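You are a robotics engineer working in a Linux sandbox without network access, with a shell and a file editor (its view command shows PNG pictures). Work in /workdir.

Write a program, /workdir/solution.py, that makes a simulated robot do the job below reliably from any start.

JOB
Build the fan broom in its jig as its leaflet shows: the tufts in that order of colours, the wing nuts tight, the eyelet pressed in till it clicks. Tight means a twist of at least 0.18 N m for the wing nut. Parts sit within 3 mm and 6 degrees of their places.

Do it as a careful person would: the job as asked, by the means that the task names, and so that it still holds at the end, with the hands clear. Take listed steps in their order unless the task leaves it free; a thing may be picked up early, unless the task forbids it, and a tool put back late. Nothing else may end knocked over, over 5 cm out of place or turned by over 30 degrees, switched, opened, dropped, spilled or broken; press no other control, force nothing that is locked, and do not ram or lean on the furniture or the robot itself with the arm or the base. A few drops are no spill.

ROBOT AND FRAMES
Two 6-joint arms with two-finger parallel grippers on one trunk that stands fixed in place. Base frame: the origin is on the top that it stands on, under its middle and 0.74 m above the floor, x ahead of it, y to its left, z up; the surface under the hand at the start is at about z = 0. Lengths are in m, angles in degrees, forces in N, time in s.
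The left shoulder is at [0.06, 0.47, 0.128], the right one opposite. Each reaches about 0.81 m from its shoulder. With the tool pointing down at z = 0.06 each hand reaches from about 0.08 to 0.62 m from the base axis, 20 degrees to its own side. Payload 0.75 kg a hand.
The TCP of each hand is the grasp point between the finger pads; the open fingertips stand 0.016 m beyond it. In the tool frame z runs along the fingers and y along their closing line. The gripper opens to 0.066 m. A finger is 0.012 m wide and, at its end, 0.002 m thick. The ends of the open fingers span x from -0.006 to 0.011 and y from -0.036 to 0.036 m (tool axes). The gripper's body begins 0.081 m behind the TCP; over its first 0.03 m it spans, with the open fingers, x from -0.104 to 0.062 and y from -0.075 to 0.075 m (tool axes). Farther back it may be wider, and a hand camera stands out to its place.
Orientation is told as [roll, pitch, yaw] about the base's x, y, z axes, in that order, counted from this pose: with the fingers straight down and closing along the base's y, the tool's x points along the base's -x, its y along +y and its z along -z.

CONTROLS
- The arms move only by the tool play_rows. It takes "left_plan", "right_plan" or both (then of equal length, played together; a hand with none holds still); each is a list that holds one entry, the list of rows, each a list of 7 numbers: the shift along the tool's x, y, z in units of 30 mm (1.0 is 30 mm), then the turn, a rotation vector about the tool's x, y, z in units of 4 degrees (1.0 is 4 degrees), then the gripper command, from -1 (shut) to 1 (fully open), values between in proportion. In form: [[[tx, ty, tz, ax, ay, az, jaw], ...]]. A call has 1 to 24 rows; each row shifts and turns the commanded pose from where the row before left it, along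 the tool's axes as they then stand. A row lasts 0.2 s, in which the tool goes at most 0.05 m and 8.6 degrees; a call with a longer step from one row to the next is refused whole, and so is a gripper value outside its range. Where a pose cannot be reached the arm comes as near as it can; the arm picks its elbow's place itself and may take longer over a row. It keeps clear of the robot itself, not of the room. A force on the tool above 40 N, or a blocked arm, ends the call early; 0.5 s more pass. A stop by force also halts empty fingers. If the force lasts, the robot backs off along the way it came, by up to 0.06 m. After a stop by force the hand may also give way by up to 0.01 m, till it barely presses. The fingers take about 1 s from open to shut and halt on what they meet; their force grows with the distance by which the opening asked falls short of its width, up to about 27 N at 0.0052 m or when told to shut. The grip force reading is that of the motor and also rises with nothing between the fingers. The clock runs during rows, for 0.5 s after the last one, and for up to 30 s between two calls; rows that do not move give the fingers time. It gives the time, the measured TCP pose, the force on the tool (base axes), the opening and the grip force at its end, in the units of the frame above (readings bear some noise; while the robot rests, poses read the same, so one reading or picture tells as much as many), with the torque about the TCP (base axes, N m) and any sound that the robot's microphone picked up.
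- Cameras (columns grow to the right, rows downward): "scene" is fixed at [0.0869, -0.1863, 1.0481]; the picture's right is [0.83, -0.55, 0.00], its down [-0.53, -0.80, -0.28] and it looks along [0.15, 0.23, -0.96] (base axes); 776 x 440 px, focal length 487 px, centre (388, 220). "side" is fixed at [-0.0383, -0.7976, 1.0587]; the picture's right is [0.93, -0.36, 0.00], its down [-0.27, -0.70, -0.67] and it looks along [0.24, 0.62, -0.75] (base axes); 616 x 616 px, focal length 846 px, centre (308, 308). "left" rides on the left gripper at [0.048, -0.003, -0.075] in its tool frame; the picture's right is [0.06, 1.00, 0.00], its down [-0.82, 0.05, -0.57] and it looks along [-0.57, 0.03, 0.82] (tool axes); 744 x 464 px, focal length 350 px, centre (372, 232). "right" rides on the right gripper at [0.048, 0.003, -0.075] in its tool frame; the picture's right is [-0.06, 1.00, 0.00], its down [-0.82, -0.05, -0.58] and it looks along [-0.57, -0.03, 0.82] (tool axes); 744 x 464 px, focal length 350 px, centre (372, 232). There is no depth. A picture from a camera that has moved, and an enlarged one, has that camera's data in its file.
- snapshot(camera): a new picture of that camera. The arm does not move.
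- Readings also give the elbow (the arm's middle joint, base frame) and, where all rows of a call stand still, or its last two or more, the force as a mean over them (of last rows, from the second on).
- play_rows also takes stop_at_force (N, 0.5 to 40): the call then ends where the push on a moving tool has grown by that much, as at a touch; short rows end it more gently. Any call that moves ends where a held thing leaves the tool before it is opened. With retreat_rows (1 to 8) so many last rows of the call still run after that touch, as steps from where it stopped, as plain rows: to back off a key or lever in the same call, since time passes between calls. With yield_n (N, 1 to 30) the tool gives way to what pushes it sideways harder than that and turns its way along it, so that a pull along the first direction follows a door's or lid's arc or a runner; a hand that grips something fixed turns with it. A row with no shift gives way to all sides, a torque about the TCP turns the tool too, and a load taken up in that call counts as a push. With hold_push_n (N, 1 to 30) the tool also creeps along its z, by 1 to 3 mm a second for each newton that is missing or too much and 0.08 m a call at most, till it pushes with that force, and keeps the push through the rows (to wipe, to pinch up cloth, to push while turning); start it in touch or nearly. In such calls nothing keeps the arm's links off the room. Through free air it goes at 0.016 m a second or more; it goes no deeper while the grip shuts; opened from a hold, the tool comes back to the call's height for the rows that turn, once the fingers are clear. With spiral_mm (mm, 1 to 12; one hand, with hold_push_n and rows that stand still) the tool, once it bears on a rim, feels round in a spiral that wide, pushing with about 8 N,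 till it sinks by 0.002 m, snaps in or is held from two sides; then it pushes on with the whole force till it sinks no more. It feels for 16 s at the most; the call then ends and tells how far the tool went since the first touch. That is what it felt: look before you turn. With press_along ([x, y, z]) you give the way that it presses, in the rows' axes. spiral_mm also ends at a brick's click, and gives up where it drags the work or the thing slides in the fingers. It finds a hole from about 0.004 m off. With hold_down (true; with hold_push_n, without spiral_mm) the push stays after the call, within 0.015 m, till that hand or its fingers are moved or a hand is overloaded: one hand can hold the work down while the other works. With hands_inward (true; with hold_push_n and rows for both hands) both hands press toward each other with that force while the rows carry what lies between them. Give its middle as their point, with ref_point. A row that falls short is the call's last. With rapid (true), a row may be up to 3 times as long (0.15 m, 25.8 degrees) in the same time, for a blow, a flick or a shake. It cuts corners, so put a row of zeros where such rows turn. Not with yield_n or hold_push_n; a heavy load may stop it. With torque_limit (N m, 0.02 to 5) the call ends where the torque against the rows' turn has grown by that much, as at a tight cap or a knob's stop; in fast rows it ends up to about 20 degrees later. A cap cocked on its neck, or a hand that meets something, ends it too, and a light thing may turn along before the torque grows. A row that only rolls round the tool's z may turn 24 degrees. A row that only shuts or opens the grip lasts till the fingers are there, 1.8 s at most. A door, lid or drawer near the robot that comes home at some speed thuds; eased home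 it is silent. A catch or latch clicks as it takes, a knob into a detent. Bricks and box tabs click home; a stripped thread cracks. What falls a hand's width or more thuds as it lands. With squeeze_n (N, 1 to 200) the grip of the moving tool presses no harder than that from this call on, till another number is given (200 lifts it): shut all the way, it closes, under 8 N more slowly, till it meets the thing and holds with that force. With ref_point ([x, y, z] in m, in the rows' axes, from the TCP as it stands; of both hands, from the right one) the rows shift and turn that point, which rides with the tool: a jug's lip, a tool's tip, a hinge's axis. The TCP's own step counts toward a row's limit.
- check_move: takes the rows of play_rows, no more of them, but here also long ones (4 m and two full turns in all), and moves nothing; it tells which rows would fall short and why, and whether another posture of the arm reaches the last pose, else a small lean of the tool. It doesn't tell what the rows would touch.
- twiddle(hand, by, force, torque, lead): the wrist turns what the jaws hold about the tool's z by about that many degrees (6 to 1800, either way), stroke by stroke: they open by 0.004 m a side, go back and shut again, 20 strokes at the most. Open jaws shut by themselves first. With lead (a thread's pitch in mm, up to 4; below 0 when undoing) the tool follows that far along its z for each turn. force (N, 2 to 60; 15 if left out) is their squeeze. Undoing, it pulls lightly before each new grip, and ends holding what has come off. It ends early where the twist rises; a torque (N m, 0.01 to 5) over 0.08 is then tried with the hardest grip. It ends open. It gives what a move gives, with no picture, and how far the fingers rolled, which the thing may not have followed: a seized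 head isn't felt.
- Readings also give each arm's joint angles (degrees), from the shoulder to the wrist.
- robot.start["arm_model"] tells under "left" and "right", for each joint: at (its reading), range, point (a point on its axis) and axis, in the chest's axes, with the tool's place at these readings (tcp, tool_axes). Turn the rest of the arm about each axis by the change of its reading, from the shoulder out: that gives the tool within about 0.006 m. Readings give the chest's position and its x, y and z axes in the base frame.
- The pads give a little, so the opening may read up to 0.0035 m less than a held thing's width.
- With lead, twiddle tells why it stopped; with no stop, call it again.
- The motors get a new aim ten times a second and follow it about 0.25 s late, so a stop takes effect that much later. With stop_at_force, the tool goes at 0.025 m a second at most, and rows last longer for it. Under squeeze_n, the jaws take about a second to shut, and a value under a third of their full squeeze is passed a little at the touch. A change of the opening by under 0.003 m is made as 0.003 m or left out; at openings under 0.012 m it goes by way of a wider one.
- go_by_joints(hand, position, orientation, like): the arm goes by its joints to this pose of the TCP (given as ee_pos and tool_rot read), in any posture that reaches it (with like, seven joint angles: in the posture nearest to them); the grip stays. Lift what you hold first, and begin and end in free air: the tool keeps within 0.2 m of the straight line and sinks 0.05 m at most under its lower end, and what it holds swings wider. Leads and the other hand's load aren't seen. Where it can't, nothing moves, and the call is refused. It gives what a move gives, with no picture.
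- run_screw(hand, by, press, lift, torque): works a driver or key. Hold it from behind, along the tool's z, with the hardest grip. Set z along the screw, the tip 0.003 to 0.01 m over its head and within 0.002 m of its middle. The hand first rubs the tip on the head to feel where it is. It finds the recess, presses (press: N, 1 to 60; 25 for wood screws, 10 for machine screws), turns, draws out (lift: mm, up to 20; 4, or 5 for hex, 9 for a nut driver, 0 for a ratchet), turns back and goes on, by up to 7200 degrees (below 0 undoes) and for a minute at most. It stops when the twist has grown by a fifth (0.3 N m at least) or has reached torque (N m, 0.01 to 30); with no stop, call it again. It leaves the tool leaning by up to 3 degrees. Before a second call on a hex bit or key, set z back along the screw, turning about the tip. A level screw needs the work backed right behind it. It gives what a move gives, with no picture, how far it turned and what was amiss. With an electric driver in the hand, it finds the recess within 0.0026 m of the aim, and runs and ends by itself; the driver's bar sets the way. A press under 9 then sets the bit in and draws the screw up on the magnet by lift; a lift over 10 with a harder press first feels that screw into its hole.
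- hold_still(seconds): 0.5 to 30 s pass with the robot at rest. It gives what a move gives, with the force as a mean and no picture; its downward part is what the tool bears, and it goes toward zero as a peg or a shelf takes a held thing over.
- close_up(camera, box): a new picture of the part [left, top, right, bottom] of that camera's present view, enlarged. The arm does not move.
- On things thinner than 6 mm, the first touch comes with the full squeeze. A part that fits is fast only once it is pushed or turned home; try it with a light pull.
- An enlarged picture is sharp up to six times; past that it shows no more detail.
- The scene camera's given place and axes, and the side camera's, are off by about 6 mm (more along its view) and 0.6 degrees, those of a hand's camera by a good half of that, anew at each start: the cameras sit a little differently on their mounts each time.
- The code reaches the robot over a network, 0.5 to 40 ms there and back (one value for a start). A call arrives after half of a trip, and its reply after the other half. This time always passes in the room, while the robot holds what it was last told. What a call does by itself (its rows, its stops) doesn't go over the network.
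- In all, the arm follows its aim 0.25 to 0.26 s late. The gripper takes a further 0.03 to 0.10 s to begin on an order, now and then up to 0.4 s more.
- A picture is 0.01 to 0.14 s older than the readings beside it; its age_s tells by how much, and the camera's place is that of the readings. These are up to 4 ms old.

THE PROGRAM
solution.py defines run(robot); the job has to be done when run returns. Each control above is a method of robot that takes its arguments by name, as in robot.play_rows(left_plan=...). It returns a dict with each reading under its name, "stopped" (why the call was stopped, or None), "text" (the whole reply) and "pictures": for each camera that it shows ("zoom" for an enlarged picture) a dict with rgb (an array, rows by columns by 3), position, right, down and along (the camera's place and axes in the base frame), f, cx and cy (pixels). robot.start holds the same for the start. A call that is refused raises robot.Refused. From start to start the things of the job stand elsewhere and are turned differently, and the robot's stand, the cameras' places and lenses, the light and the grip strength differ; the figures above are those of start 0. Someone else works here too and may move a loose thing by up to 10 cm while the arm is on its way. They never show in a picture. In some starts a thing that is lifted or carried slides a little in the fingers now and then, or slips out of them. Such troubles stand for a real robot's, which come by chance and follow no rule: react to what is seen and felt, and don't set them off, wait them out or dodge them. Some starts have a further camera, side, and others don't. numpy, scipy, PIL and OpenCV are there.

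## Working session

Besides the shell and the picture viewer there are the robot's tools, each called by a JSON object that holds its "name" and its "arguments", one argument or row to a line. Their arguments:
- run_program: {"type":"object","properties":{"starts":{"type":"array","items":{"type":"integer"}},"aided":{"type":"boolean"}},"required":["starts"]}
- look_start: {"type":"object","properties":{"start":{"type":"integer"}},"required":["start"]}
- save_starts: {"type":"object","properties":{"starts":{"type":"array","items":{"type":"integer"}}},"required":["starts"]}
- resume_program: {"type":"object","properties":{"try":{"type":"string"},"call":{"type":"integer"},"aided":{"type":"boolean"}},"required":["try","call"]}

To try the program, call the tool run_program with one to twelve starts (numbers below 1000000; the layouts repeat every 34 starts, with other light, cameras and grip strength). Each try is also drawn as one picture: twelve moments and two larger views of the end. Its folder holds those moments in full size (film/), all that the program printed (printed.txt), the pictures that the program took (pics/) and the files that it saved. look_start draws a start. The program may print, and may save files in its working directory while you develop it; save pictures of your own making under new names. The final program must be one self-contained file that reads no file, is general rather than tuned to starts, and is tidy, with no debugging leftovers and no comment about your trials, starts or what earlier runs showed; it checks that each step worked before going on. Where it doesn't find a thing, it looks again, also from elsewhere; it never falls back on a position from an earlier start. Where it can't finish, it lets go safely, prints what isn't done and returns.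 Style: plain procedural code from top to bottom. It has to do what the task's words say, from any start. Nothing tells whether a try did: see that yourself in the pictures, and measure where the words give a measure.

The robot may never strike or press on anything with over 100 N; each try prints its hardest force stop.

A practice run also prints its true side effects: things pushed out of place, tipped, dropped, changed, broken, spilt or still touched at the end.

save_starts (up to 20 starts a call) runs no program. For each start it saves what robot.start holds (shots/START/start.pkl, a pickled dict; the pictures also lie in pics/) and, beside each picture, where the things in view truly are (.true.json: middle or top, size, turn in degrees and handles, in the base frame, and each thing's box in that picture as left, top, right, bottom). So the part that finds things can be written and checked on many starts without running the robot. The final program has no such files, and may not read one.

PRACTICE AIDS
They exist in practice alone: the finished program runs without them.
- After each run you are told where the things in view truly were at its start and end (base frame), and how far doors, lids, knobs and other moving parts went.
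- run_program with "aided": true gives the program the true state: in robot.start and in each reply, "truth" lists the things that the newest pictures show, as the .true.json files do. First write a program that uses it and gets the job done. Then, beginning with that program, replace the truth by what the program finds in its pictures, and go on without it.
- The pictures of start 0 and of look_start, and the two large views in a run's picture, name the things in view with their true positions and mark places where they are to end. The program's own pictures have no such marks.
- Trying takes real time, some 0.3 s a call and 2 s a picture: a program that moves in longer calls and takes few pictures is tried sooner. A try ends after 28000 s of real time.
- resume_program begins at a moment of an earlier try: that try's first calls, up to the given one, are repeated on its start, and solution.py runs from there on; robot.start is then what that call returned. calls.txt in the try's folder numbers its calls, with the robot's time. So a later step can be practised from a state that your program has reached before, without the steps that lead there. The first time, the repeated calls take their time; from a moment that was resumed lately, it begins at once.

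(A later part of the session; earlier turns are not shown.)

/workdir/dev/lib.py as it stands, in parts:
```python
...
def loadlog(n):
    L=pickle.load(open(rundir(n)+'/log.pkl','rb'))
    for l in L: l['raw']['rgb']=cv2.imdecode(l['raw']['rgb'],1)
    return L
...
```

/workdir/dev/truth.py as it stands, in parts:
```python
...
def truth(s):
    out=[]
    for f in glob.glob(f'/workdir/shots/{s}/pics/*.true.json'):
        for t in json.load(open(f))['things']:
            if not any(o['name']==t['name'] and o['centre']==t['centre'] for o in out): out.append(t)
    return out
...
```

```bash
cd /workdir; cat src/d_arm.py
```

```text
# ---------------------------------------------------------------- the arms

SIGN = {'left': -1, 'right': 1}
JOINT_LOW = np.array([-170, -95, 17, -150, 12, -172])
JOINT_HIGH = np.array([170, 66, 160, 150, 121, 172])
SAG = np.array([0, -1., -.55, 0, 0, 0])
FRICTION = np.array([.12, .7, .35, .15, .2, .25])
FINE = np.array([.025, .03, .08, .1, .1, .3])
FULL_OPEN = 66.
TIP = np.array([3.7, 0, 15.2])
BODY = np.array([(0, y, -100, 22) for y in (-55, -28, 0, 28, 55)] + [(0, 0, z, 35) for z in (-130, -165, -200)]
                + [(50, 0, -78, 14), (30, 0, -88, 12), (-80, 0, -108, 27), (-50, 0, -120, 18)])
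FINGER_TIP = block(-1.26, 8.75, -.1, 1.58, 15.22, 15.22)[:4]
FINGER_NECK = block(-14, 15.7, 3.46, 17.34, -20, -20)[:4]
FINGER_ROOT = block(-23, 20, 5, 33, -62, -27)
FINGER = np.vstack([FINGER_TIP + (FINGER_NECK - FINGER_TIP) * share for share in (0, .2, .5, 1)] + [FINGER_ROOT])


def shoulder(hand):
    return np.array([60., -470. * SIGN[hand], 128.])


def links(hand, q):
    """Poses of the elbow, the wrist and the tool at these joint angles."""
    s = SIGN[hand]
    elbow = shift(*shoulder(hand)) @ turn('z', s * q[0]) @ turn('y', q[1]) @ shift(60, 0, 300)
    wrist = elbow @ turn('y', q[2]) @ shift(z=300)
    return elbow, wrist, wrist @ turn('z', s * q[3]) @ turn('y', q[4]) @ turn('z', s * q[5]) @ shift(z=199.7)


def forward(hand, q):
    return links(hand, q)[2]


def inverse(hand, pose):
    s, wrist = SIGN[hand], apply(pose, [0, 0, -199.7]) - shoulder(hand)
    reach, upper = norm(wrist), np.hypot(60, 300)
    bearing, drop = np.degrees([np.arctan2(wrist[1], wrist[0]), np.arccos(wrist[2] / reach)])
    at_shoulder, at_wrist = (np.degrees(np.arccos(np.clip((a * a + reach * reach - b * b) / (2 * a * reach), -1, 1)))
                             for a, b in ((upper, 300), (300, upper)))
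    q1 = drop - at_shoulder - np.degrees(np.arctan2(60, 300))
    rest = (turn('z', bearing) @ turn('y', drop + at_wrist)).T @ pose
    return np.array([s * bearing, q1, drop + at_wrist - q1, s * np.degrees(np.arctan2(rest[1, 2], rest[0, 2])),
                     np.degrees(np.arccos(np.clip(rest[2, 2], -1, 1))), s * np.degrees(np.arctan2(rest[2, 1], -rest[2, 0]))])


def tool(hand):
    """Where the tool truly is."""
    return forward(hand, ARM[hand]['q'] + ARM[hand]['offsets'])


def joints_for(hand, pose):
    """The joint readings at which the tool truly has this pose, or None if it is out of reach."""
    true = inverse(hand, pose)
    q = true - ARM[hand]['offsets']
    return q if min(true[2], q[2]) > JOINT_LOW[2] and (q > JOINT_LOW).all() and (q < JOINT_HIGH).all() else None


def read_pose(reply, hand):
    pose = shift(*np.array(reply[hand + '_ee_pos']) * 1000)
    pose[:3, :3] = Rotation.from_euler('xyz', reply[hand + '_tool_rot'], degrees=True).as_matrix()
    return pose @ turn('y', 180)


def call(control, **arguments):
    """One call of the robot; its readings are noted."""
    robot = ROOM['robot']
    try:
        reply = getattr(robot, control)(**arguments)
    except robot.Refused as refusal:
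        raise Trouble(f'{control} was refused: {refusal}')
    for hand in HANDS:
        if hand + '_ee_pos' in reply:
            ARM[hand].update(q=inverse(hand, read_pose(reply, hand)), width=reply[hand + '_gripper_width'] * 1000)
    return reply


def play(hand, poses, pace=45., **options):
    """Send the arm through these commanded poses; gives the last reply."""
    arm, rows = ARM[hand], []
    for pose in poses:
        step = untwist(inv(arm['sent']) @ pose)
        count = int(max(1, np.ceil(norm(step[:3]) / pace), np.ceil(norm(step[3:]) / 8.4)))
        for k in range(count):
            along = apply(twist([0, 0, 0, *(-step[3:] * k / count)]), step[:3])
            rows.append([*map(float, along / count / 30), *map(float, step[3:] / count / 4), arm['jaw'] / 33 - 1])
        arm['sent'] = pose
    for first in range(0, len(rows), 24):
        reply = call('play_rows', **{hand + '_plan': [rows[first:first + 24]]}, **options)
        if reply['stopped']:
            arm['sent'] = forward(hand, arm['q'])
            break
    return reply


def resync(hand):
    """Tell the arm its commanded pose outright, so that rows count from a known one."""
    pose = forward(hand, ARM[hand]['q'] + SAG)
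    angles = Rotation.from_matrix((pose @ turn('y', 180))[:3, :3]).as_euler('xyz', degrees=True)
    call('go_by_joints', hand=hand, position=(pose[:3, 3] / 1000).tolist(), orientation=angles.tolist())
    ARM[hand]['sent'] = pose


def glide(hand, path, pace=45., urge=1., **options):
    """Run through joint angles, leading each joint by its sag and its friction."""
    poses, last = [], ARM[hand]['q']
    for q in path:
        poses.append(forward(hand, q + SAG + urge * FRICTION * np.clip((q - last) / FINE, -1, 1)))
        last = q
    return play(hand, poses, pace, **options)


def between(hand, start, end, pace=45.):
    """Joint angles from start to end, about a row apart."""
    poses = [forward(hand, start + (end - start) * share) for share in np.linspace(0, 1, 7)]
    steps = np.array([untwist(inv(a) @ b) for a, b in zip(poses, poses[1:])])
    count = int(6 * max(norm(steps[:, :3], axis=1).max() / pace, norm(steps[:, 3:], axis=1).max() / 8.4) * 1.1) + 1
    return [start + (end - start) * (k + 1) / count for k in range(count)]


def straight(hand, start, goal, pace):
    """Joint angles along the straight way between two true poses, or None if some are out of reach."""
    step = untwist(inv(start) @ goal)
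    count = int(max(norm(step[:3]) / pace, norm(step[3:]) / 7)) + 1
    path = [joints_for(hand, start @ twist(step * (k + 1) / count)) for k in range(count)]
    return None if any(q is None for q in path) else path


def slide(hand, goal, pace=20., **options):
    path = straight(hand, tool(hand), goal, pace)
    if path is None:
        raise Trouble('a pose is out of reach')
    return glide(hand, path, **options)


def settle(hand, goal, tolerance, tries=8):
    """Nudge the joints till the fingertips are at the goal."""
    aim, urge = joints_for(hand, goal), np.ones(6)
    for _ in range(tries if aim is not None else 0):
        miss = apply(tool(hand), TIP) - apply(goal, TIP)
        if norm(miss[:2]) < tolerance and abs(miss[2]) < tolerance + .3:
            return True
        before = ARM[hand]['q']
        glide(hand, [aim], urge=urge)
        stuck = np.abs(ARM[hand]['q'] - before) < .3 * np.abs(aim - before) - FINE / 2
        urge = np.where(stuck, np.minimum(urge + .3, 2.2), 1)
    return False


def jaws(hand, width, **options):
    ARM[hand]['jaw'] = float(width)
    return play(hand, [ARM[hand]['sent']], **options)


def faces(corners):
    return np.unique(ConvexHull(corners).equations.round(4), axis=0)


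def distance(solids, points):
    """About how far each point is from the nearest of some convex solids, given by their faces."""
    return np.min([(points @ planes[:, :3].T + planes[:, 3]).max(1) for planes in solids], 0)


def finger_points(width):
    side = np.c_[FINGER + (0, width / 2, 0), np.zeros(len(FINGER))]
    return np.vstack([side, side * (1, -1, 1, 1)])


def clearance(hand, q, solids, points):
    """The least room between the solids and the arm with these (x, y, z, radius) points on its tool."""
    elbow, wrist, pose = links(hand, q + ARM[hand]['offsets'])
    forearm = np.linspace(elbow[:3, 3], wrist[:3, 3], 6)
    return (distance(solids, np.vstack([apply(pose, points[:, :3]), forearm])) - np.r_[points[:, 3], [30] * 6]).min()


def bulk(hand):
    """The gripper and what it holds, as points on the tool."""
    return np.vstack([BODY, finger_points(max(ARM[hand]['jaw'], ARM[hand]['width'])), ARM[hand]['load']])


def raised(hand, pose):
    """Joint angles straight up from the pose, and inward where the reach ends, till all is above the work."""
    points, path = bulk(hand), []
    inward = np.r_[shoulder(hand)[:2] - pose[:2, 3], 0] / norm(shoulder(hand)[:2] - pose[:2, 3])
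    while (distance(ROOM['low'], apply(pose, points[:, :3])) - points[:, 3]).min() < 22 and len(path) < 12:
        for way in (0, 6, 12, 20):
            higher = shift(*(inward * way + (0, 0, 15))) @ pose
            if joints_for(hand, higher) is not None:
                path.append(joints_for(hand, higher))
                break
        else:
            break
        pose = higher
    return path


def tucked(hand, q):
    """The arm drawn in at the same bearing and wrist roll."""
    return np.array([q[0], -18., 104., 0., 94., q[5]])


def travel(hand, goal, pace=45.):
    """Go up, over and down to a true pose, by the first route that keeps clear of the room."""
    start, end = ARM[hand]['q'], joints_for(hand, goal)
    if end is None:
        raise Trouble('a pose is out of reach')
    up, down = [start] + raised(hand, tool(hand)), raised(hand, goal)[::-1] + [end]
    other = HANDS[hand == 'left']
    solids = ROOM['tall'] + ROOM['low'] + [faces(arm_hull(other))]
    routes = []
    for via in ([], [tucked(hand, up[-1])], [tucked(hand, down[0])], [tucked(hand, up[-1]), tucked(hand, down[0])]):
        stops = [up[-1]] + via + [down[0]]
        route = [q for a, b in zip(stops, stops[1:]) for q in between(hand, a, b, pace)]
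        room = [clearance(hand, q, solids, bulk(hand)) for q in [up[-1]] + route]
        routes.append((min(room) - min(room[0], room[-1], 18), route))
        if routes[-1][0] > -3:
            break
    reply = glide(hand, up[1:] + max(routes, key=lambda r: r[0])[1] + down[1:])
    if reply['stopped']:
        raise Trouble(f'the {hand} arm was stopped: {reply["stopped"]}')


def arm_hull(hand):
    elbow, wrist, pose = links(hand, ARM[hand]['q'])
    spine = np.vstack([shoulder(hand), elbow[:3, 3], wrist[:3, 3], apply(pose, bulk(hand)[:, :3])])
    return (spine[:, None] + 30 * np.vstack([np.eye(3), -np.eye(3)])).reshape(-1, 3)


def park(hand):
    """Draw the arm in at its own side of the table."""
    rest = tucked(hand, np.array([0., 0, 0, 0, 0, 0]))
    if np.abs(ARM[hand]['q'] - rest).max() > 8:
        travel(hand, forward(hand, rest + ARM[hand]['offsets']))


def lay_out_room():
    """The fixed things as convex solids: the tall ones, and what lies low on the table."""
    jig, leaflet = ROOM['jig'], ROOM['jig'] @ ROOM['leaflet']
    mast = [lathed([(50, 0), (50, 45)]), lathed([(34, 0), (34, 95)]),
            np.vstack([lathed([(20, 90)]), lathed([(30, 700)], (-100, 0))])]
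    bases = [lathed([(r, 0), (r, z)], shoulder(hand)[:2], 8) for hand in HANDS for r, z in ((108, 15), (70, 150))]
    stand = [(x, y, z) for y in (-212, 212) for x, z in ((-2, 0), (-2, 8), (150, 270), (195, 0))]
    walls = [block(-500, 1500, 635, 900, -10, 900), apply(leaflet, block(200, 400, -1000, 1000, -10, 900))]
    ROOM['tall'] = [faces(solid) for solid in mast + bases + walls + [apply(leaflet, stand)]]
    ROOM['low'] = [faces(block(-900, 1500, -1500, 1500, -100, 25)), faces(apply(jig, prism(PLATE, 0, 42))),
                   faces(apply(jig, block(-108, 108, 45, 130, 0, 66)))]


def take_turn(hand):
    """Only one arm is out over the table at a time."""
    park(HANDS[hand == 'left'])
```

```bash
cd /workdir; cat src/e_calib.py src/f_search.py; cat dev/hook.py dev/lib.py dev/build.py exp/data.py
```

```text
# ---------------------------------------------------------------- cameras and calibration

JIG_MIDDLE = shift(0, 83, 33)
SHEET = shift(z=5) @ turn('y', 30)
SHEET_CORNERS = np.array([(0, -210, 0), (0, 210, 0), (0, 210, 297), (0, -210, 297)], float)


def hide(pic, pose, corners, margin=0):
    """Leave out the part of the picture that this convex body covers."""
    pixels, depth = project(pic, corners, pose)
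    if depth.min() > 3:
        hull = cv2.convexHull(np.clip(pixels, -3e4, 3e4).astype(np.int32))
        cv2.fillConvexPoly(pic['free'], hull, 0)
        cv2.polylines(pic['free'], [hull], True, 0, 2 * margin + 1)


def hide_fingers(pic, pose, width):
    for side in (1, -1):
        for corners in (np.vstack([FINGER_TIP, FINGER_NECK, FINGER_ROOT[4:] * (.7, .7, 1)]), FINGER_ROOT,
                        block(-25, 22, 5, 75, -80, -55)):
            hide(pic, pose, (corners + (0, width / 2, 0)) * (1, side, 1), 4)


def prepare(camera, raw):
    """A picture with the best known pose of its camera."""
    if camera not in HANDS:
        return picture(raw, ROOM.get(camera, np.eye(4)) @ given_pose(raw))
    arm = ARM[camera]
    q = inverse(camera, given_pose(raw) @ inv(arm['given mount']))
    pose = forward(camera, q + arm['offsets'])
    pic = picture(raw, pose @ arm['mount'])
    pic.update(hand=camera, q=q, tool=pose)
    hide_fingers(pic, pose, arm['width'])
    return pic


def take(camera, box=None):
    reply = call('snapshot', camera=camera) if box is None else call('close_up', camera=camera, box=box)
    return prepare(camera, next(iter(reply['pictures'].values())))


def line_edges(model, pic, pose):
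    """Like outline, for a model that is only a list of lines, with the same step of colour across each."""
    pixels = project(pic, model['points'], pose)[0]
    along = project(pic, model['points'] + .1 * model['tangents'], pose)[0] - pixels
    keep = in_view(pic, pixels)
    normals = along[:, ::-1] * (1, -1) / (norm(along, axis=1)[:, None] + 1e-9)
    return model['points'][keep], normals[keep], np.tile(model['step'], (keep.sum(), 1))


def line_model(lines, count, step):
    shares = np.linspace(.1, .9, count)[:, None]
    return dict(points=np.vstack([a + (b - a) * shares for a, b in lines]), step=step,
                tangents=np.vstack([np.tile((b - a) / norm(b - a), (count, 1)) for a, b in lines]))


def find_mount(hand):
    """Where the camera sits, from the outline of the open fingers."""
    lines = []
    for side in (1, -1):
        tip, neck = ((corners + (0, ARM[hand]['width'] / 2, 0)) * (1, side, 1) for corners in (FINGER_TIP, FINGER_NECK))
        lines += [line[::side] for line in ((neck[2], tip[2]), (tip[1], tip[0]), (tip[0], neck[0]))]
    pic = take(hand)
    pic['free'][:] = 1
    pose, share = fit_model(line_model(lines, 16, (0, 0, -.6)), [pic], pic['tool'], (4, 4, 5, .4, .4, .4),
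                            (40, 25, 12, 6, 3), line_edges)[:2]
    if share > .75:
        ARM[hand]['mount'] = inv(pose) @ pic['pose']
    return share > .75


def calibrate():
    """Fit the joints' offsets and the jig's place to all views of the jig."""
    def misfit(x):
        ROOM['jig'], ARM['left']['offsets'], ARM['right']['offsets'] = flat(*x[:3]), x[3:9], x[9:]
        rows = [(x - ROOM['first fit']) / (15, 15, 2, *[2, .7, .7, 2, 2, 2] * 2)]
        for hand, q, seen, spread in ROOM['views']:
            camera = forward(hand, q + ARM[hand]['offsets']) @ ARM[hand]['mount']
            rows.append(untwist(inv(ROOM['jig'] @ JIG_MIDDLE) @ camera @ seen @ JIG_MIDDLE) / spread)
        return np.concatenate(rows)

    ROOM['fit'] = least_squares(misfit, ROOM['fit'], loss='soft_l1', f_scale=2., max_nfev=12).x
    misfit(ROOM['fit'])
    lay_out_room()


def bearing(hand, point):
    return np.degrees(np.arctan2(point[1] - shoulder(hand)[1], point[0] - shoulder(hand)[0]))


def is_free(hand, pose, room=15):
    q = joints_for(hand, pose)
    return q is not None and clearance(hand, q, ROOM['tall'] + ROOM['low'], bulk(hand)) > room


def view_pose(hand, point, range_, yaws, pitches, row=150):
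    """The first free pose of the tool from which its camera has the point in that row and at that range."""
    ray = np.array([0, (row - 232) / 350, 1])
    ahead = apply(ARM[hand]['mount'], ray / norm(ray) * range_)
    poses = (shift(*point) @ pointing(yaw, pitch) @ shift(*-ahead) for pitch in pitches for yaw in yaws)
    return next((pose for pose in poses if is_free(hand, pose)), None)


def find_jig(pic):
    """The jig's pose in a picture of the whole table, or None."""
    guess, score = spot_jig(pic, (0, 800, -500, 500), range(-180, 180, 6))
    pic['free'] &= cv2.erode((pic['rgb'].max(2) > 60).astype(np.uint8), np.ones((3, 3)))
    reaches = (25, 18, 12, 7, 4, 3) if 'hand' in pic else (8, 5, 3, 2)
    doubt = (15, 15, 15, 4, 4, 5) if 'hand' in pic else (15, 15, 10, 1, 1, 5)
    pose, share, count, _ = fit_model(ROOM['model'], [pic], guess, doubt, reaches)
    return pose if score > .15 and share > .5 and count > 100 else None


def find_leaflet(pics):
    """Where the leaflet stands beside the jig: its white sheet is brighter than all around it."""
    rim = line_model(list(zip(SHEET_CORNERS, np.roll(SHEET_CORNERS, -1, 0))), 20, (0, 0, .25))
    inward = np.cross((1, 0, 0), rim['tangents']) * 5
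    poses = np.array([flat(x, y, yaw) for x in range(150, 240, 4) for y in range(-80, 280, 6) for yaw in range(-8, 9, 2)])
    score = np.zeros(len(poses))
    for pic in pics:
        light, sides = np.log(cv2.blur(pic['rgb'].min(2), (3, 3)) + 12), []
        for points in (rim['points'] + inward, rim['points'] - inward):
            moved = np.einsum('nij,kj->nki', poses, np.c_[apply(SHEET, points), np.ones(len(points))])[..., :3]
            pixels, depth = project(pic, moved, ROOM['jig'])
            sides.append(np.where(in_view(pic, pixels) & (depth > 20), sample(light, np.clip(pixels, -9, 9999)), np.nan))
        score += np.nansum(np.clip(sides[0] - sides[1], -.1, .25) * (sides[0] > np.median(light) - .3), 1)
    return poses[score.argmax()] if score.max() > 4 else None


def look_at_jig(hand, range_, turned, pitches):
    middle = apply(ROOM['jig'], [0, 70, 30])
    pose = view_pose(hand, middle, range_, bearing(hand, middle) + turned * np.array([1, .8, 1.3, .5, 1.6]), pitches)
    if pose is None:
        return None
    travel(hand, pose)
    pic = take(hand)
    if any(view[0] == hand for view in ROOM['views']):
        seen, share, _, spread = fit_model(ROOM['model'], [pic], ROOM['jig'], (15, 15, 15, 4, 4, 4), (25, 14, 7, 4, 3))
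    else:
        seen, share, spread = find_jig(dict(pic, free=pic['free'].copy())), 1., np.zeros(6)
    if seen is not None and share > .6:
        ROOM['views'].append((hand, pic['q'], inv(pic['pose']) @ seen, np.hypot(3 * spread, [.5] * 3 + [.12] * 3)))
        calibrate()
    return pic


def set_up(robot):
    """Find the jig and the leaflet, and learn how far the arms and their cameras are off."""
    ROOM.update(robot=robot, views=[], model=make_model(jig_solids(), 3), jig=flat(360, -90, 0), leaflet=shift(150, 95))
    lay_out_room()
    for hand in HANDS:
        pose = read_pose(robot.start, hand)
        mount = inv(pose) @ given_pose(robot.start['pictures'][hand])
        ARM[hand].update({'q': inverse(hand, pose), 'sent': pose, 'offsets': np.zeros(6), 'mount': mount,
                          'given mount': mount, 'jaw': FULL_OPEN, 'width': FULL_OPEN, 'load': np.zeros((0, 4))})
    for hand in HANDS:
        resync(hand)
        park(hand)
        for angle in (0, 40, -40, 80):
            if angle:
                slide(hand, tool(hand) @ turn('z', angle))
            if find_mount(hand):
                break
        else:
            raise Trouble(f'the {hand} fingers were not recognised')
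    ROOM['fixed'] = [camera for camera in robot.start['pictures'] if camera not in HANDS]
    pics = {camera: take(camera) for camera in ROOM['fixed']}
    seen = {camera: find_jig(pic) for camera, pic in pics.items()}
    seen = {camera: pose for camera, pose in seen.items() if pose is not None}
    for pose in list(seen.values())[:1]:
        ROOM['jig'] = flat(*pose[:2, 3], heading(pose))
    ROOM['fit'] = ROOM['first fit'] = np.r_[ROOM['jig'][:2, 3], heading(ROOM['jig']), np.zeros(12)]
    pics = [dict(pics[camera], pose=ROOM['jig'] @ inv(pose) @ pics[camera]['pose']) for camera, pose in seen.items()]
    leaflet = find_leaflet(pics)
    ROOM['leaflet'] = ROOM['leaflet'] if leaflet is None else leaflet
    lay_out_room()
    for hand in HANDS:
        for view in ((300, 0, (5, -5, -15)), (200, 80, (0, 15, 30)), (200, -80, (0, 15, 30)), (190, 0, (15, 0, -10))):
            look_at_jig(hand, *view)
        if sum(view[0] == hand for view in ROOM['views']) < 2:
            raise Trouble(f'the {hand} camera did not find the jig')
        park(hand)
    for camera, pose in seen.items():
        ROOM[camera] = ROOM['jig'] @ inv(pose)


# ---------------------------------------------------------------- looking for the parts

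def table_cells():
    """Points of the table top where a part can lie."""
    x, y = np.meshgrid(np.arange(-50, 760, 20.), np.arange(-570, 620, 20.))
    cells = np.c_[x.ravel(), y.ravel(), np.full(x.size, 7.)]
    reached = np.min([norm(cells[:, :2] - shoulder(hand)[:2], axis=1) for hand in HANDS], 0) < 700
    return cells[reached & (distance(ROOM['tall'] + ROOM['low'][1:], cells) > 5)]


def covered(hand, pose, cells):
    """Which cells the camera has well in view from this pose of the tool."""
    pic = dict(pose=pose @ ARM[hand]['mount'], f=350., centre=np.array([372., 232.]), free=ARM[hand]['window'])
    pixels, depth = project(pic, cells)
    camera = pic['pose'][:3, 3]
    good = in_view(pic, pixels) & (depth > 20) & (norm(cells[:, :2] - camera[:2], axis=1) < .85 * camera[2])
    for share in (.1, .25, .5):
        good[good] = distance(ROOM['tall'], cells[good] + (camera - cells[good]) * share) > 0
    return good


def sweep(cells, height):
    """Pictures from above, one by one, till these cells have all been in view."""
    views = []
    for hand in HANDS:
        blank = dict(pose=ARM[hand]['mount'], f=350., centre=np.array([372., 232.]), free=np.ones((464, 744), np.uint8))
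        hide_fingers(blank, np.eye(4), FULL_OPEN)
        ARM[hand]['window'] = cv2.erode(blank['free'], np.ones((29, 29)), borderValue=0)
        for angle, radius, turned, pitch in itertools.product(range(-20, 125, 18), (240, 340, 440, 520), (0, 90, -90), (0, 22)):
            angle *= SIGN[hand]
            pose = flat(*shoulder(hand)[:2], angle, height) @ shift(radius) @ pointing(turned, pitch)
            if not len(ARM[hand]['load']) and is_free(hand, pose, 25):
                views.append((hand, pose, covered(hand, pose, cells)))
    left, chosen = np.ones(len(cells), bool), []
    while views:
        hand, pose, seen = max(views, key=lambda view: (view[2] & left).sum())
        if (seen & left).sum() < 4:
            break
        left &= ~seen
        chosen.append((hand, pose))
    for hand in HANDS:
        poses = [pose for who, pose in chosen if who == hand]
        while poses:
            poses.sort(key=lambda pose: -norm(joints_for(hand, pose) - ARM[hand]['q']))
            take_turn(hand)
            travel(hand, poses.pop())
            yield take(hand)



# ================= DEV HOOKS =================
import pickle as _pk, time as _time
LOG=[]; CALLS=[]; _T0=_time.time()
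np.set_printoptions(precision=2,suppress=True,linewidth=200)
_call=call
def call(control,**a):
    t=_time.time(); reply=_call(control,**a)
    ROOM['t']=reply.get('t',ROOM.get('t',0)); ROOM['reply']=reply
    if 'truth' in reply: ROOM['truth']=reply['truth']
    CALLS.append((control,_time.time()-t,{h:(ARM[h]['q'].copy(),inverse(h,ARM[h]['sent'])) for h in HANDS},[k[:-5] for k in a if k.endswith('_plan')],reply.get('stopped')))
    if reply.get('stopped'): say('STOP',reply['stopped'])
    return reply
def say(*a): print('[%d t%.0f p%d]'%(len(CALLS),ROOM.get('t',0),len(LOG)),*a,flush=True)
_prepare=prepare
def prepare(camera,raw):
    pic=_prepare(camera,raw); r=dict(raw); r['rgb']=cv2.imencode('.png',np.asarray(raw['rgb']))[1]
    import sys; f=sys._getframe(1); tag=[]
    while f and len(tag)<5: tag.append(f.f_code.co_name); f=f.f_back
    LOG.append(dict(camera=camera,raw=r,pose=pic['pose'],tag=ROOM.get('tag'),stack=tag,call=len(CALLS),truth=ROOM.get('truth'),
        arm={k:v for k,v in ARM[camera].items()} if camera in HANDS else None,jig=ROOM.get('jig'),note={}))
    pic['note']=LOG[-1]['note']
    return pic
def dump():
    _pk.dump(LOG,open('log.pkl','wb')); _pk.dump(CALLS,open('calls.pkl','wb'))
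    _pk.dump((ARM,{k:v for k,v in ROOM.items() if k not in('robot','reply')}),open('state.pkl','wb'))
    say('real %.0f s, in calls %.0f s'%(_time.time()-_T0,sum(c[1] for c in CALLS)))
import glob,sys,pickle,time,os
sys.path.insert(0,'/workdir/dev')
for _f in sorted(glob.glob('/workdir/src/[a-y]_*.py')): exec(compile(open(_f).read(),_f,'exec'))
from mont import mont
from truth import truth
np.set_printoptions(precision=2,suppress=True,linewidth=200)
def start(s): return pickle.load(open(f'/workdir/shots/{s}/start.pkl','rb'))
def u8(a): return np.clip(a,0,255).astype(np.uint8)
def overlay(pic,model,pose,s=2,im=None,col=(0,255,0),edges=None):
    if im is None: im=cv2.resize(u8(pic['rgb']),None,fx=s,fy=s,interpolation=cv2.INTER_CUBIC)
    P=(edges or outline)(model,pic,pose)[0]
    for u,v in project(pic,P,pose)[0]: cv2.circle(im,(int(u*s*16)-8,int(v*s*16)-8),16,col,-1,cv2.LINE_AA,4)
    return im
def true_jig(s):
    T=truth(s); w=[t for t in T if t['name']=='broom stock']
    c=w[0]['centre'] if w else {14:(.335,-.075),19:(.335,-.025)}[s]
    return flat(c[0]*1000,c[1]*1000-15,0)
def rundir(n): return glob.glob(f'/workdir/runs/{n:03d}_*')[0] if isinstance(n,int) else '/workdir/runs/%03d_start%d'%n
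def loadlog(n):
    L=pickle.load(open(rundir(n)+'/log.pkl','rb'))
    for l in L: l['raw']['rgb']=cv2.imdecode(l['raw']['rgb'],1)
    return L
def loadstate(n):
    a,r=pickle.load(open(rundir(n)+'/state.pkl','rb')); ARM.update(a); ROOM.update(r)
def repic(l):
    if l['arm']: ARM[l['camera']].update(l['arm'])
    pic=prepare(l['camera'],l['raw'])
    if not l['arm']: pic['pose']=l['pose']
    return pic
import sys,glob
# usage: build.py final | build.py dev | build.py EXPFILE
src=''.join(open(f).read() for f in sorted(glob.glob('/workdir/src/[a-z]_*.py')))
a=sys.argv[1]
if a!='final':
    src+=open('/workdir/dev/hook.py').read()
    if a!='dev': src+=open(a).read()
    src+='''
_run=run
def run(robot):
    try: _run(robot)
    finally: dump()
'''
open('/workdir/solution.py','w').write(src.rstrip('\n')+'\n')
compile(src,'solution.py','exec'); print('built',src.count('\n'),'lines')
def zoom_at(hand,point,size):
    pic=dict(pose=tool(hand)@ARM[hand]['mount'],f=350.,centre=np.array([372.,232.])); (u,v),d=project(pic,point)
    h=size*350/d/2; w=h*744/464
    return take(hand,[int(max(0,u-w)),int(max(0,v-h)),int(min(744,u+w)),int(min(464,v+h))])
def run(robot):
    ROOM['tag']='setup'
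    set_up(robot); say(ROOM['fit'],untwist(ROOM['leaflet']),len(ROOM['views']))
    for h in HANDS: say(h,untwist(ARM[h]['mount']@inv(ARM[h]['given mount'])))
    for hand,q,seen,sp in ROOM['views']: say(hand,untwist(inv(ROOM['jig']@JIG_MIDDLE)@forward(hand,q+ARM[hand]['offsets'])@ARM[hand]['mount']@seen@JIG_MIDDLE))
    T={}
    for l in LOG:
        for t in l['truth'] or []: T[tuple(t['centre'])]=t
    ROOM['tag']='sweep'
    for pic in sweep(table_cells(),290): pass
    for l in LOG:
        for t in l['truth'] or []: T[tuple(t['centre'])]=t
    done={}
    for t in sorted(T.values(),key=lambda t:-t['centre'][1]):
        n=t['name'].split()[-1]; P=np.array(t['centre'])*1000
        if n in('stock','flange') or P[1]<-560 or done.get(n,0)>=(3 if n in('nut',) else 2): continue
        done[n]=done.get(n,0)+1
        h='left' if P[1]>0 else 'right'; take_turn(h); b=bearing(h,P)
        for k in range(2):
            pose=view_pose(h,P,220 if n in('bar','tuft') else 160,[b+k*80,b-k*80,b+40,b-40,b+120,b-120],(10,0,20,-10,-20))
            if pose is None: say('no pose',n,P); continue
            travel(h,pose); say(n,'move err',untwist(inv(pose)@tool(h))); ROOM['tag']=n
            take(h) if n in('bar','tuft') else zoom_at(h,P,70)
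            LOG[-1]['note']['thing']=t
```

```bash
cd /workdir; cat dev/mont.py dev/truth.py; cat > /tmp/v1.py <<'E'
exec(open('/workdir/dev/lib.py').read())
ims=[]
for s in (2,15,20,24):
    L=loadlog((12,s))
    for l in L:
        if l['tag'] in('nut','washer','eyelet'): ims.append((l['tag'],l['raw']['rgb']))
print(len(ims),[t for t,_ in ims])
for tag in ('nut','washer','eyelet'):
    a=[cv2.resize(i,(496,309),interpolation=cv2.INTER_AREA) for t,i in ims if t==tag][:12]
    while len(a)%3: a.append(a[0]*0)
    cv2.imwrite(f'viz/cu_{tag}.png',np.vstack([np.hstack(a[i:i+3]) for i in range(0,len(a),3)])[...,::-1])
E
python3 /tmp/v1.py; python3 -c "
import sys; sys.path.insert(0,'dev')
from truth import truth
for t in truth(2): print(t)"
```

```text
import sys
from PIL import Image, ImageDraw
def mont(files,out,cols,scale=1.0,labels=None):
    ims=[Image.open(f).convert('RGB') if isinstance(f,str) else Image.fromarray(f) for f in files]
    w=int(max(i.width for i in ims)*scale);h=int(max(i.height for i in ims)*scale)
    rows=(len(ims)+cols-1)//cols
    M=Image.new('RGB',(w*cols,h*rows))
    for k,i in enumerate(ims):
        i=i.resize((int(i.width*scale),int(i.height*scale)),Image.LANCZOS)
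        d=ImageDraw.Draw(i); d.text((3,3),labels[k] if labels else (files[k][-40:] if isinstance(files[k],str) else str(k)),fill=(255,0,255))
        M.paste(i,((k%cols)*w,(k//cols)*h))
    M.save(out)
if __name__=='__main__':
    mont(sys.argv[4:],sys.argv[1],int(sys.argv[2]),float(sys.argv[3]))
import json,glob,pickle
def truth(s):
    out=[]
    for f in glob.glob(f'/workdir/shots/{s}/pics/*.true.json'):
        for t in json.load(open(f))['things']:
            if not any(o['name']==t['name'] and o['centre']==t['centre'] for o in out): out.append(t)
    return out
if __name__=='__main__':
  for s in range(34):
    T=truth(s)
    print('---',s, 'side' in pickle.load(open(f'/workdir/shots/{s}/start.pkl','rb'))['pictures'])
    by={}
    for t in T: by.setdefault(t['name'],[]).append(t)
    line=''
    for n in sorted(by):
        line+=n.replace(' bound tuft','')[:8]+':'+' '.join('(%d,%d,%d%s)'%(t['centre'][0]*1000,t['centre'][1]*1000,t['yaw'],'' if t['tilt']==0 else ' t%d'%t['tilt']) for t in by[n])+'; '
    print(line)
46 ['nut', 'nut', 'nut', 'nut', 'washer', 'washer', 'washer', 'washer', 'nut', 'nut', 'eyelet', 'eyelet', 'nut', 'nut', 'nut', 'nut', 'washer', 'washer', 'washer', 'washer', 'nut', 'nut', 'eyelet', 'eyelet', 'nut', 'nut', 'nut', 'nut', 'eyelet', 'eyelet', 'washer', 'washer', 'washer', 'washer', 'nut', 'nut', 'nut', 'nut', 'nut', 'nut', 'washer', 'washer', 'nut', 'nut', 'washer', 'washer']
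{'name': 'green bound tuft', 'centre': [0.165, -0.012, 0.007], 'size': [0.167, 0.036, 0.014], 'yaw': 71.0, 'tilt': 0, 'foot_top_z': [0.0, 0.014], 'box': [215, 309, 277, 377]}
{'name': 'red bound tuft', 'centre': [0.493, 0.324, 0.007], 'size': [0.167, 0.036, 0.014], 'yaw': -90.0, 'tilt': 0, 'foot_top_z': [0.0, 0.014], 'box': [441, 219, 459, 269]}
{'name': 'yellow bound tuft', 'centre': [0.097, 0.236, 0.007], 'size': [0.167, 0.036, 0.014], 'yaw': 90.0, 'tilt': 0, 'foot_top_z': [0.0, 0.014], 'box': [216, 230, 244, 283]}
{'name': 'blue bound tuft', 'centre': [0.433, 0.265, 0.007], 'size': [0.167, 0.036, 0.014], 'yaw': -90.0, 'tilt': 0, 'foot_top_z': [0.0, 0.014], 'box': [410, 231, 428, 285]}
{'name': 'yellow bound tuft', 'centre': [0.625, 0.323, 0.007], 'size': [0.167, 0.036, 0.014], 'yaw': 162.0, 'tilt': 0, 'foot_top_z': [0.0, 0.014], 'box': [479, 234, 529, 249]}
{'name': 'red bound tuft', 'centre': [0.246, 0.441, 0.007], 'size': [0.167, 0.036, 0.014], 'yaw': -149.0, 'tilt': 0, 'foot_top_z': [0.0, 0.014], 'box': [285, 200, 335, 217]}
{'name': 'green bound tuft', 'centre': [0.302, 0.213, 0.007], 'size': [0.167, 0.036, 0.014], 'yaw': -22.0, 'tilt': 0, 'foot_top_z': [0.0, 0.014], 'box': [300, 252, 390, 284]}
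{'name': 'clamp bar', 'centre': [0.273, -0.304, 0.005], 'size': [0.086, 0.209, 0.009], 'yaw': -78.0, 'tilt': 0, 'foot_top_z': [0.0, 0.009], 'box': [218, 458, 381, 517]}
{'name': 'washer', 'centre': [0.51, -0.155, 0.013], 'size': [0.022, 0.022, 0.002], 'yaw': -90.0, 'tilt': 0, 'foot_top_z': [0.012, 0.015], 'box': [471, 408, 487, 419]}
{'name': 'washer', 'centre': [0.51, -0.21, 0.013], 'size': [0.022, 0.022, 0.002], 'yaw': -90.0, 'tilt': 0, 'foot_top_z': [0.012, 0.015], 'box': [474, 435, 490, 447]}
{'name': 'washer', 'centre': [0.51, -0.265, 0.013], 'size': [0.022, 0.022, 0.002], 'yaw': -90.0, 'tilt': 0, 'foot_top_z': [0.012, 0.015], 'box': [476, 464, 494, 478]}
{'name': 'wing nut', 'centre': [0.125, -0.24, 0.007], 'size': [0.036, 0.014, 0.02], 'yaw': 68.0, 'tilt': 90, 'foot_top_z': [0.0, 0.014], 'box': [187, 431, 208, 451]}
{'name': 'wing nut', 'centre': [0.547, -0.071, 0.007], 'size': [0.036, 0.014, 0.02], 'yaw': 90.0, 'tilt': 90, 'foot_top_z': [0.0, 0.014], 'box': [492, 372, 508, 389]}
{'name': 'wing nut', 'centre': [0.127, -0.144, 0.007], 'size': [0.036, 0.014, 0.02], 'yaw': -175.0, 'tilt': 90, 'foot_top_z': [0.0, 0.014], 'box': [199, 388, 223, 402]}
{'name': 'hanging eyelet', 'centre': [0.435, -0.304, 0.011], 'size': [0.023, 0.023, 0.021], 'yaw': 136.0, 'tilt': 0, 'foot_top_z': [0.0, 0.021], 'box': [418, 479, 437, 500]}
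{'name': 'broom stock', 'centre': [0.385, -0.075, 0.033], 'size': [0.23, 0.21, 0.043], 'yaw': -90.0, 'tilt': 0, 'foot_top_z': [0.012, 0.055], 'box': [323, 317, 461, 421]}
```

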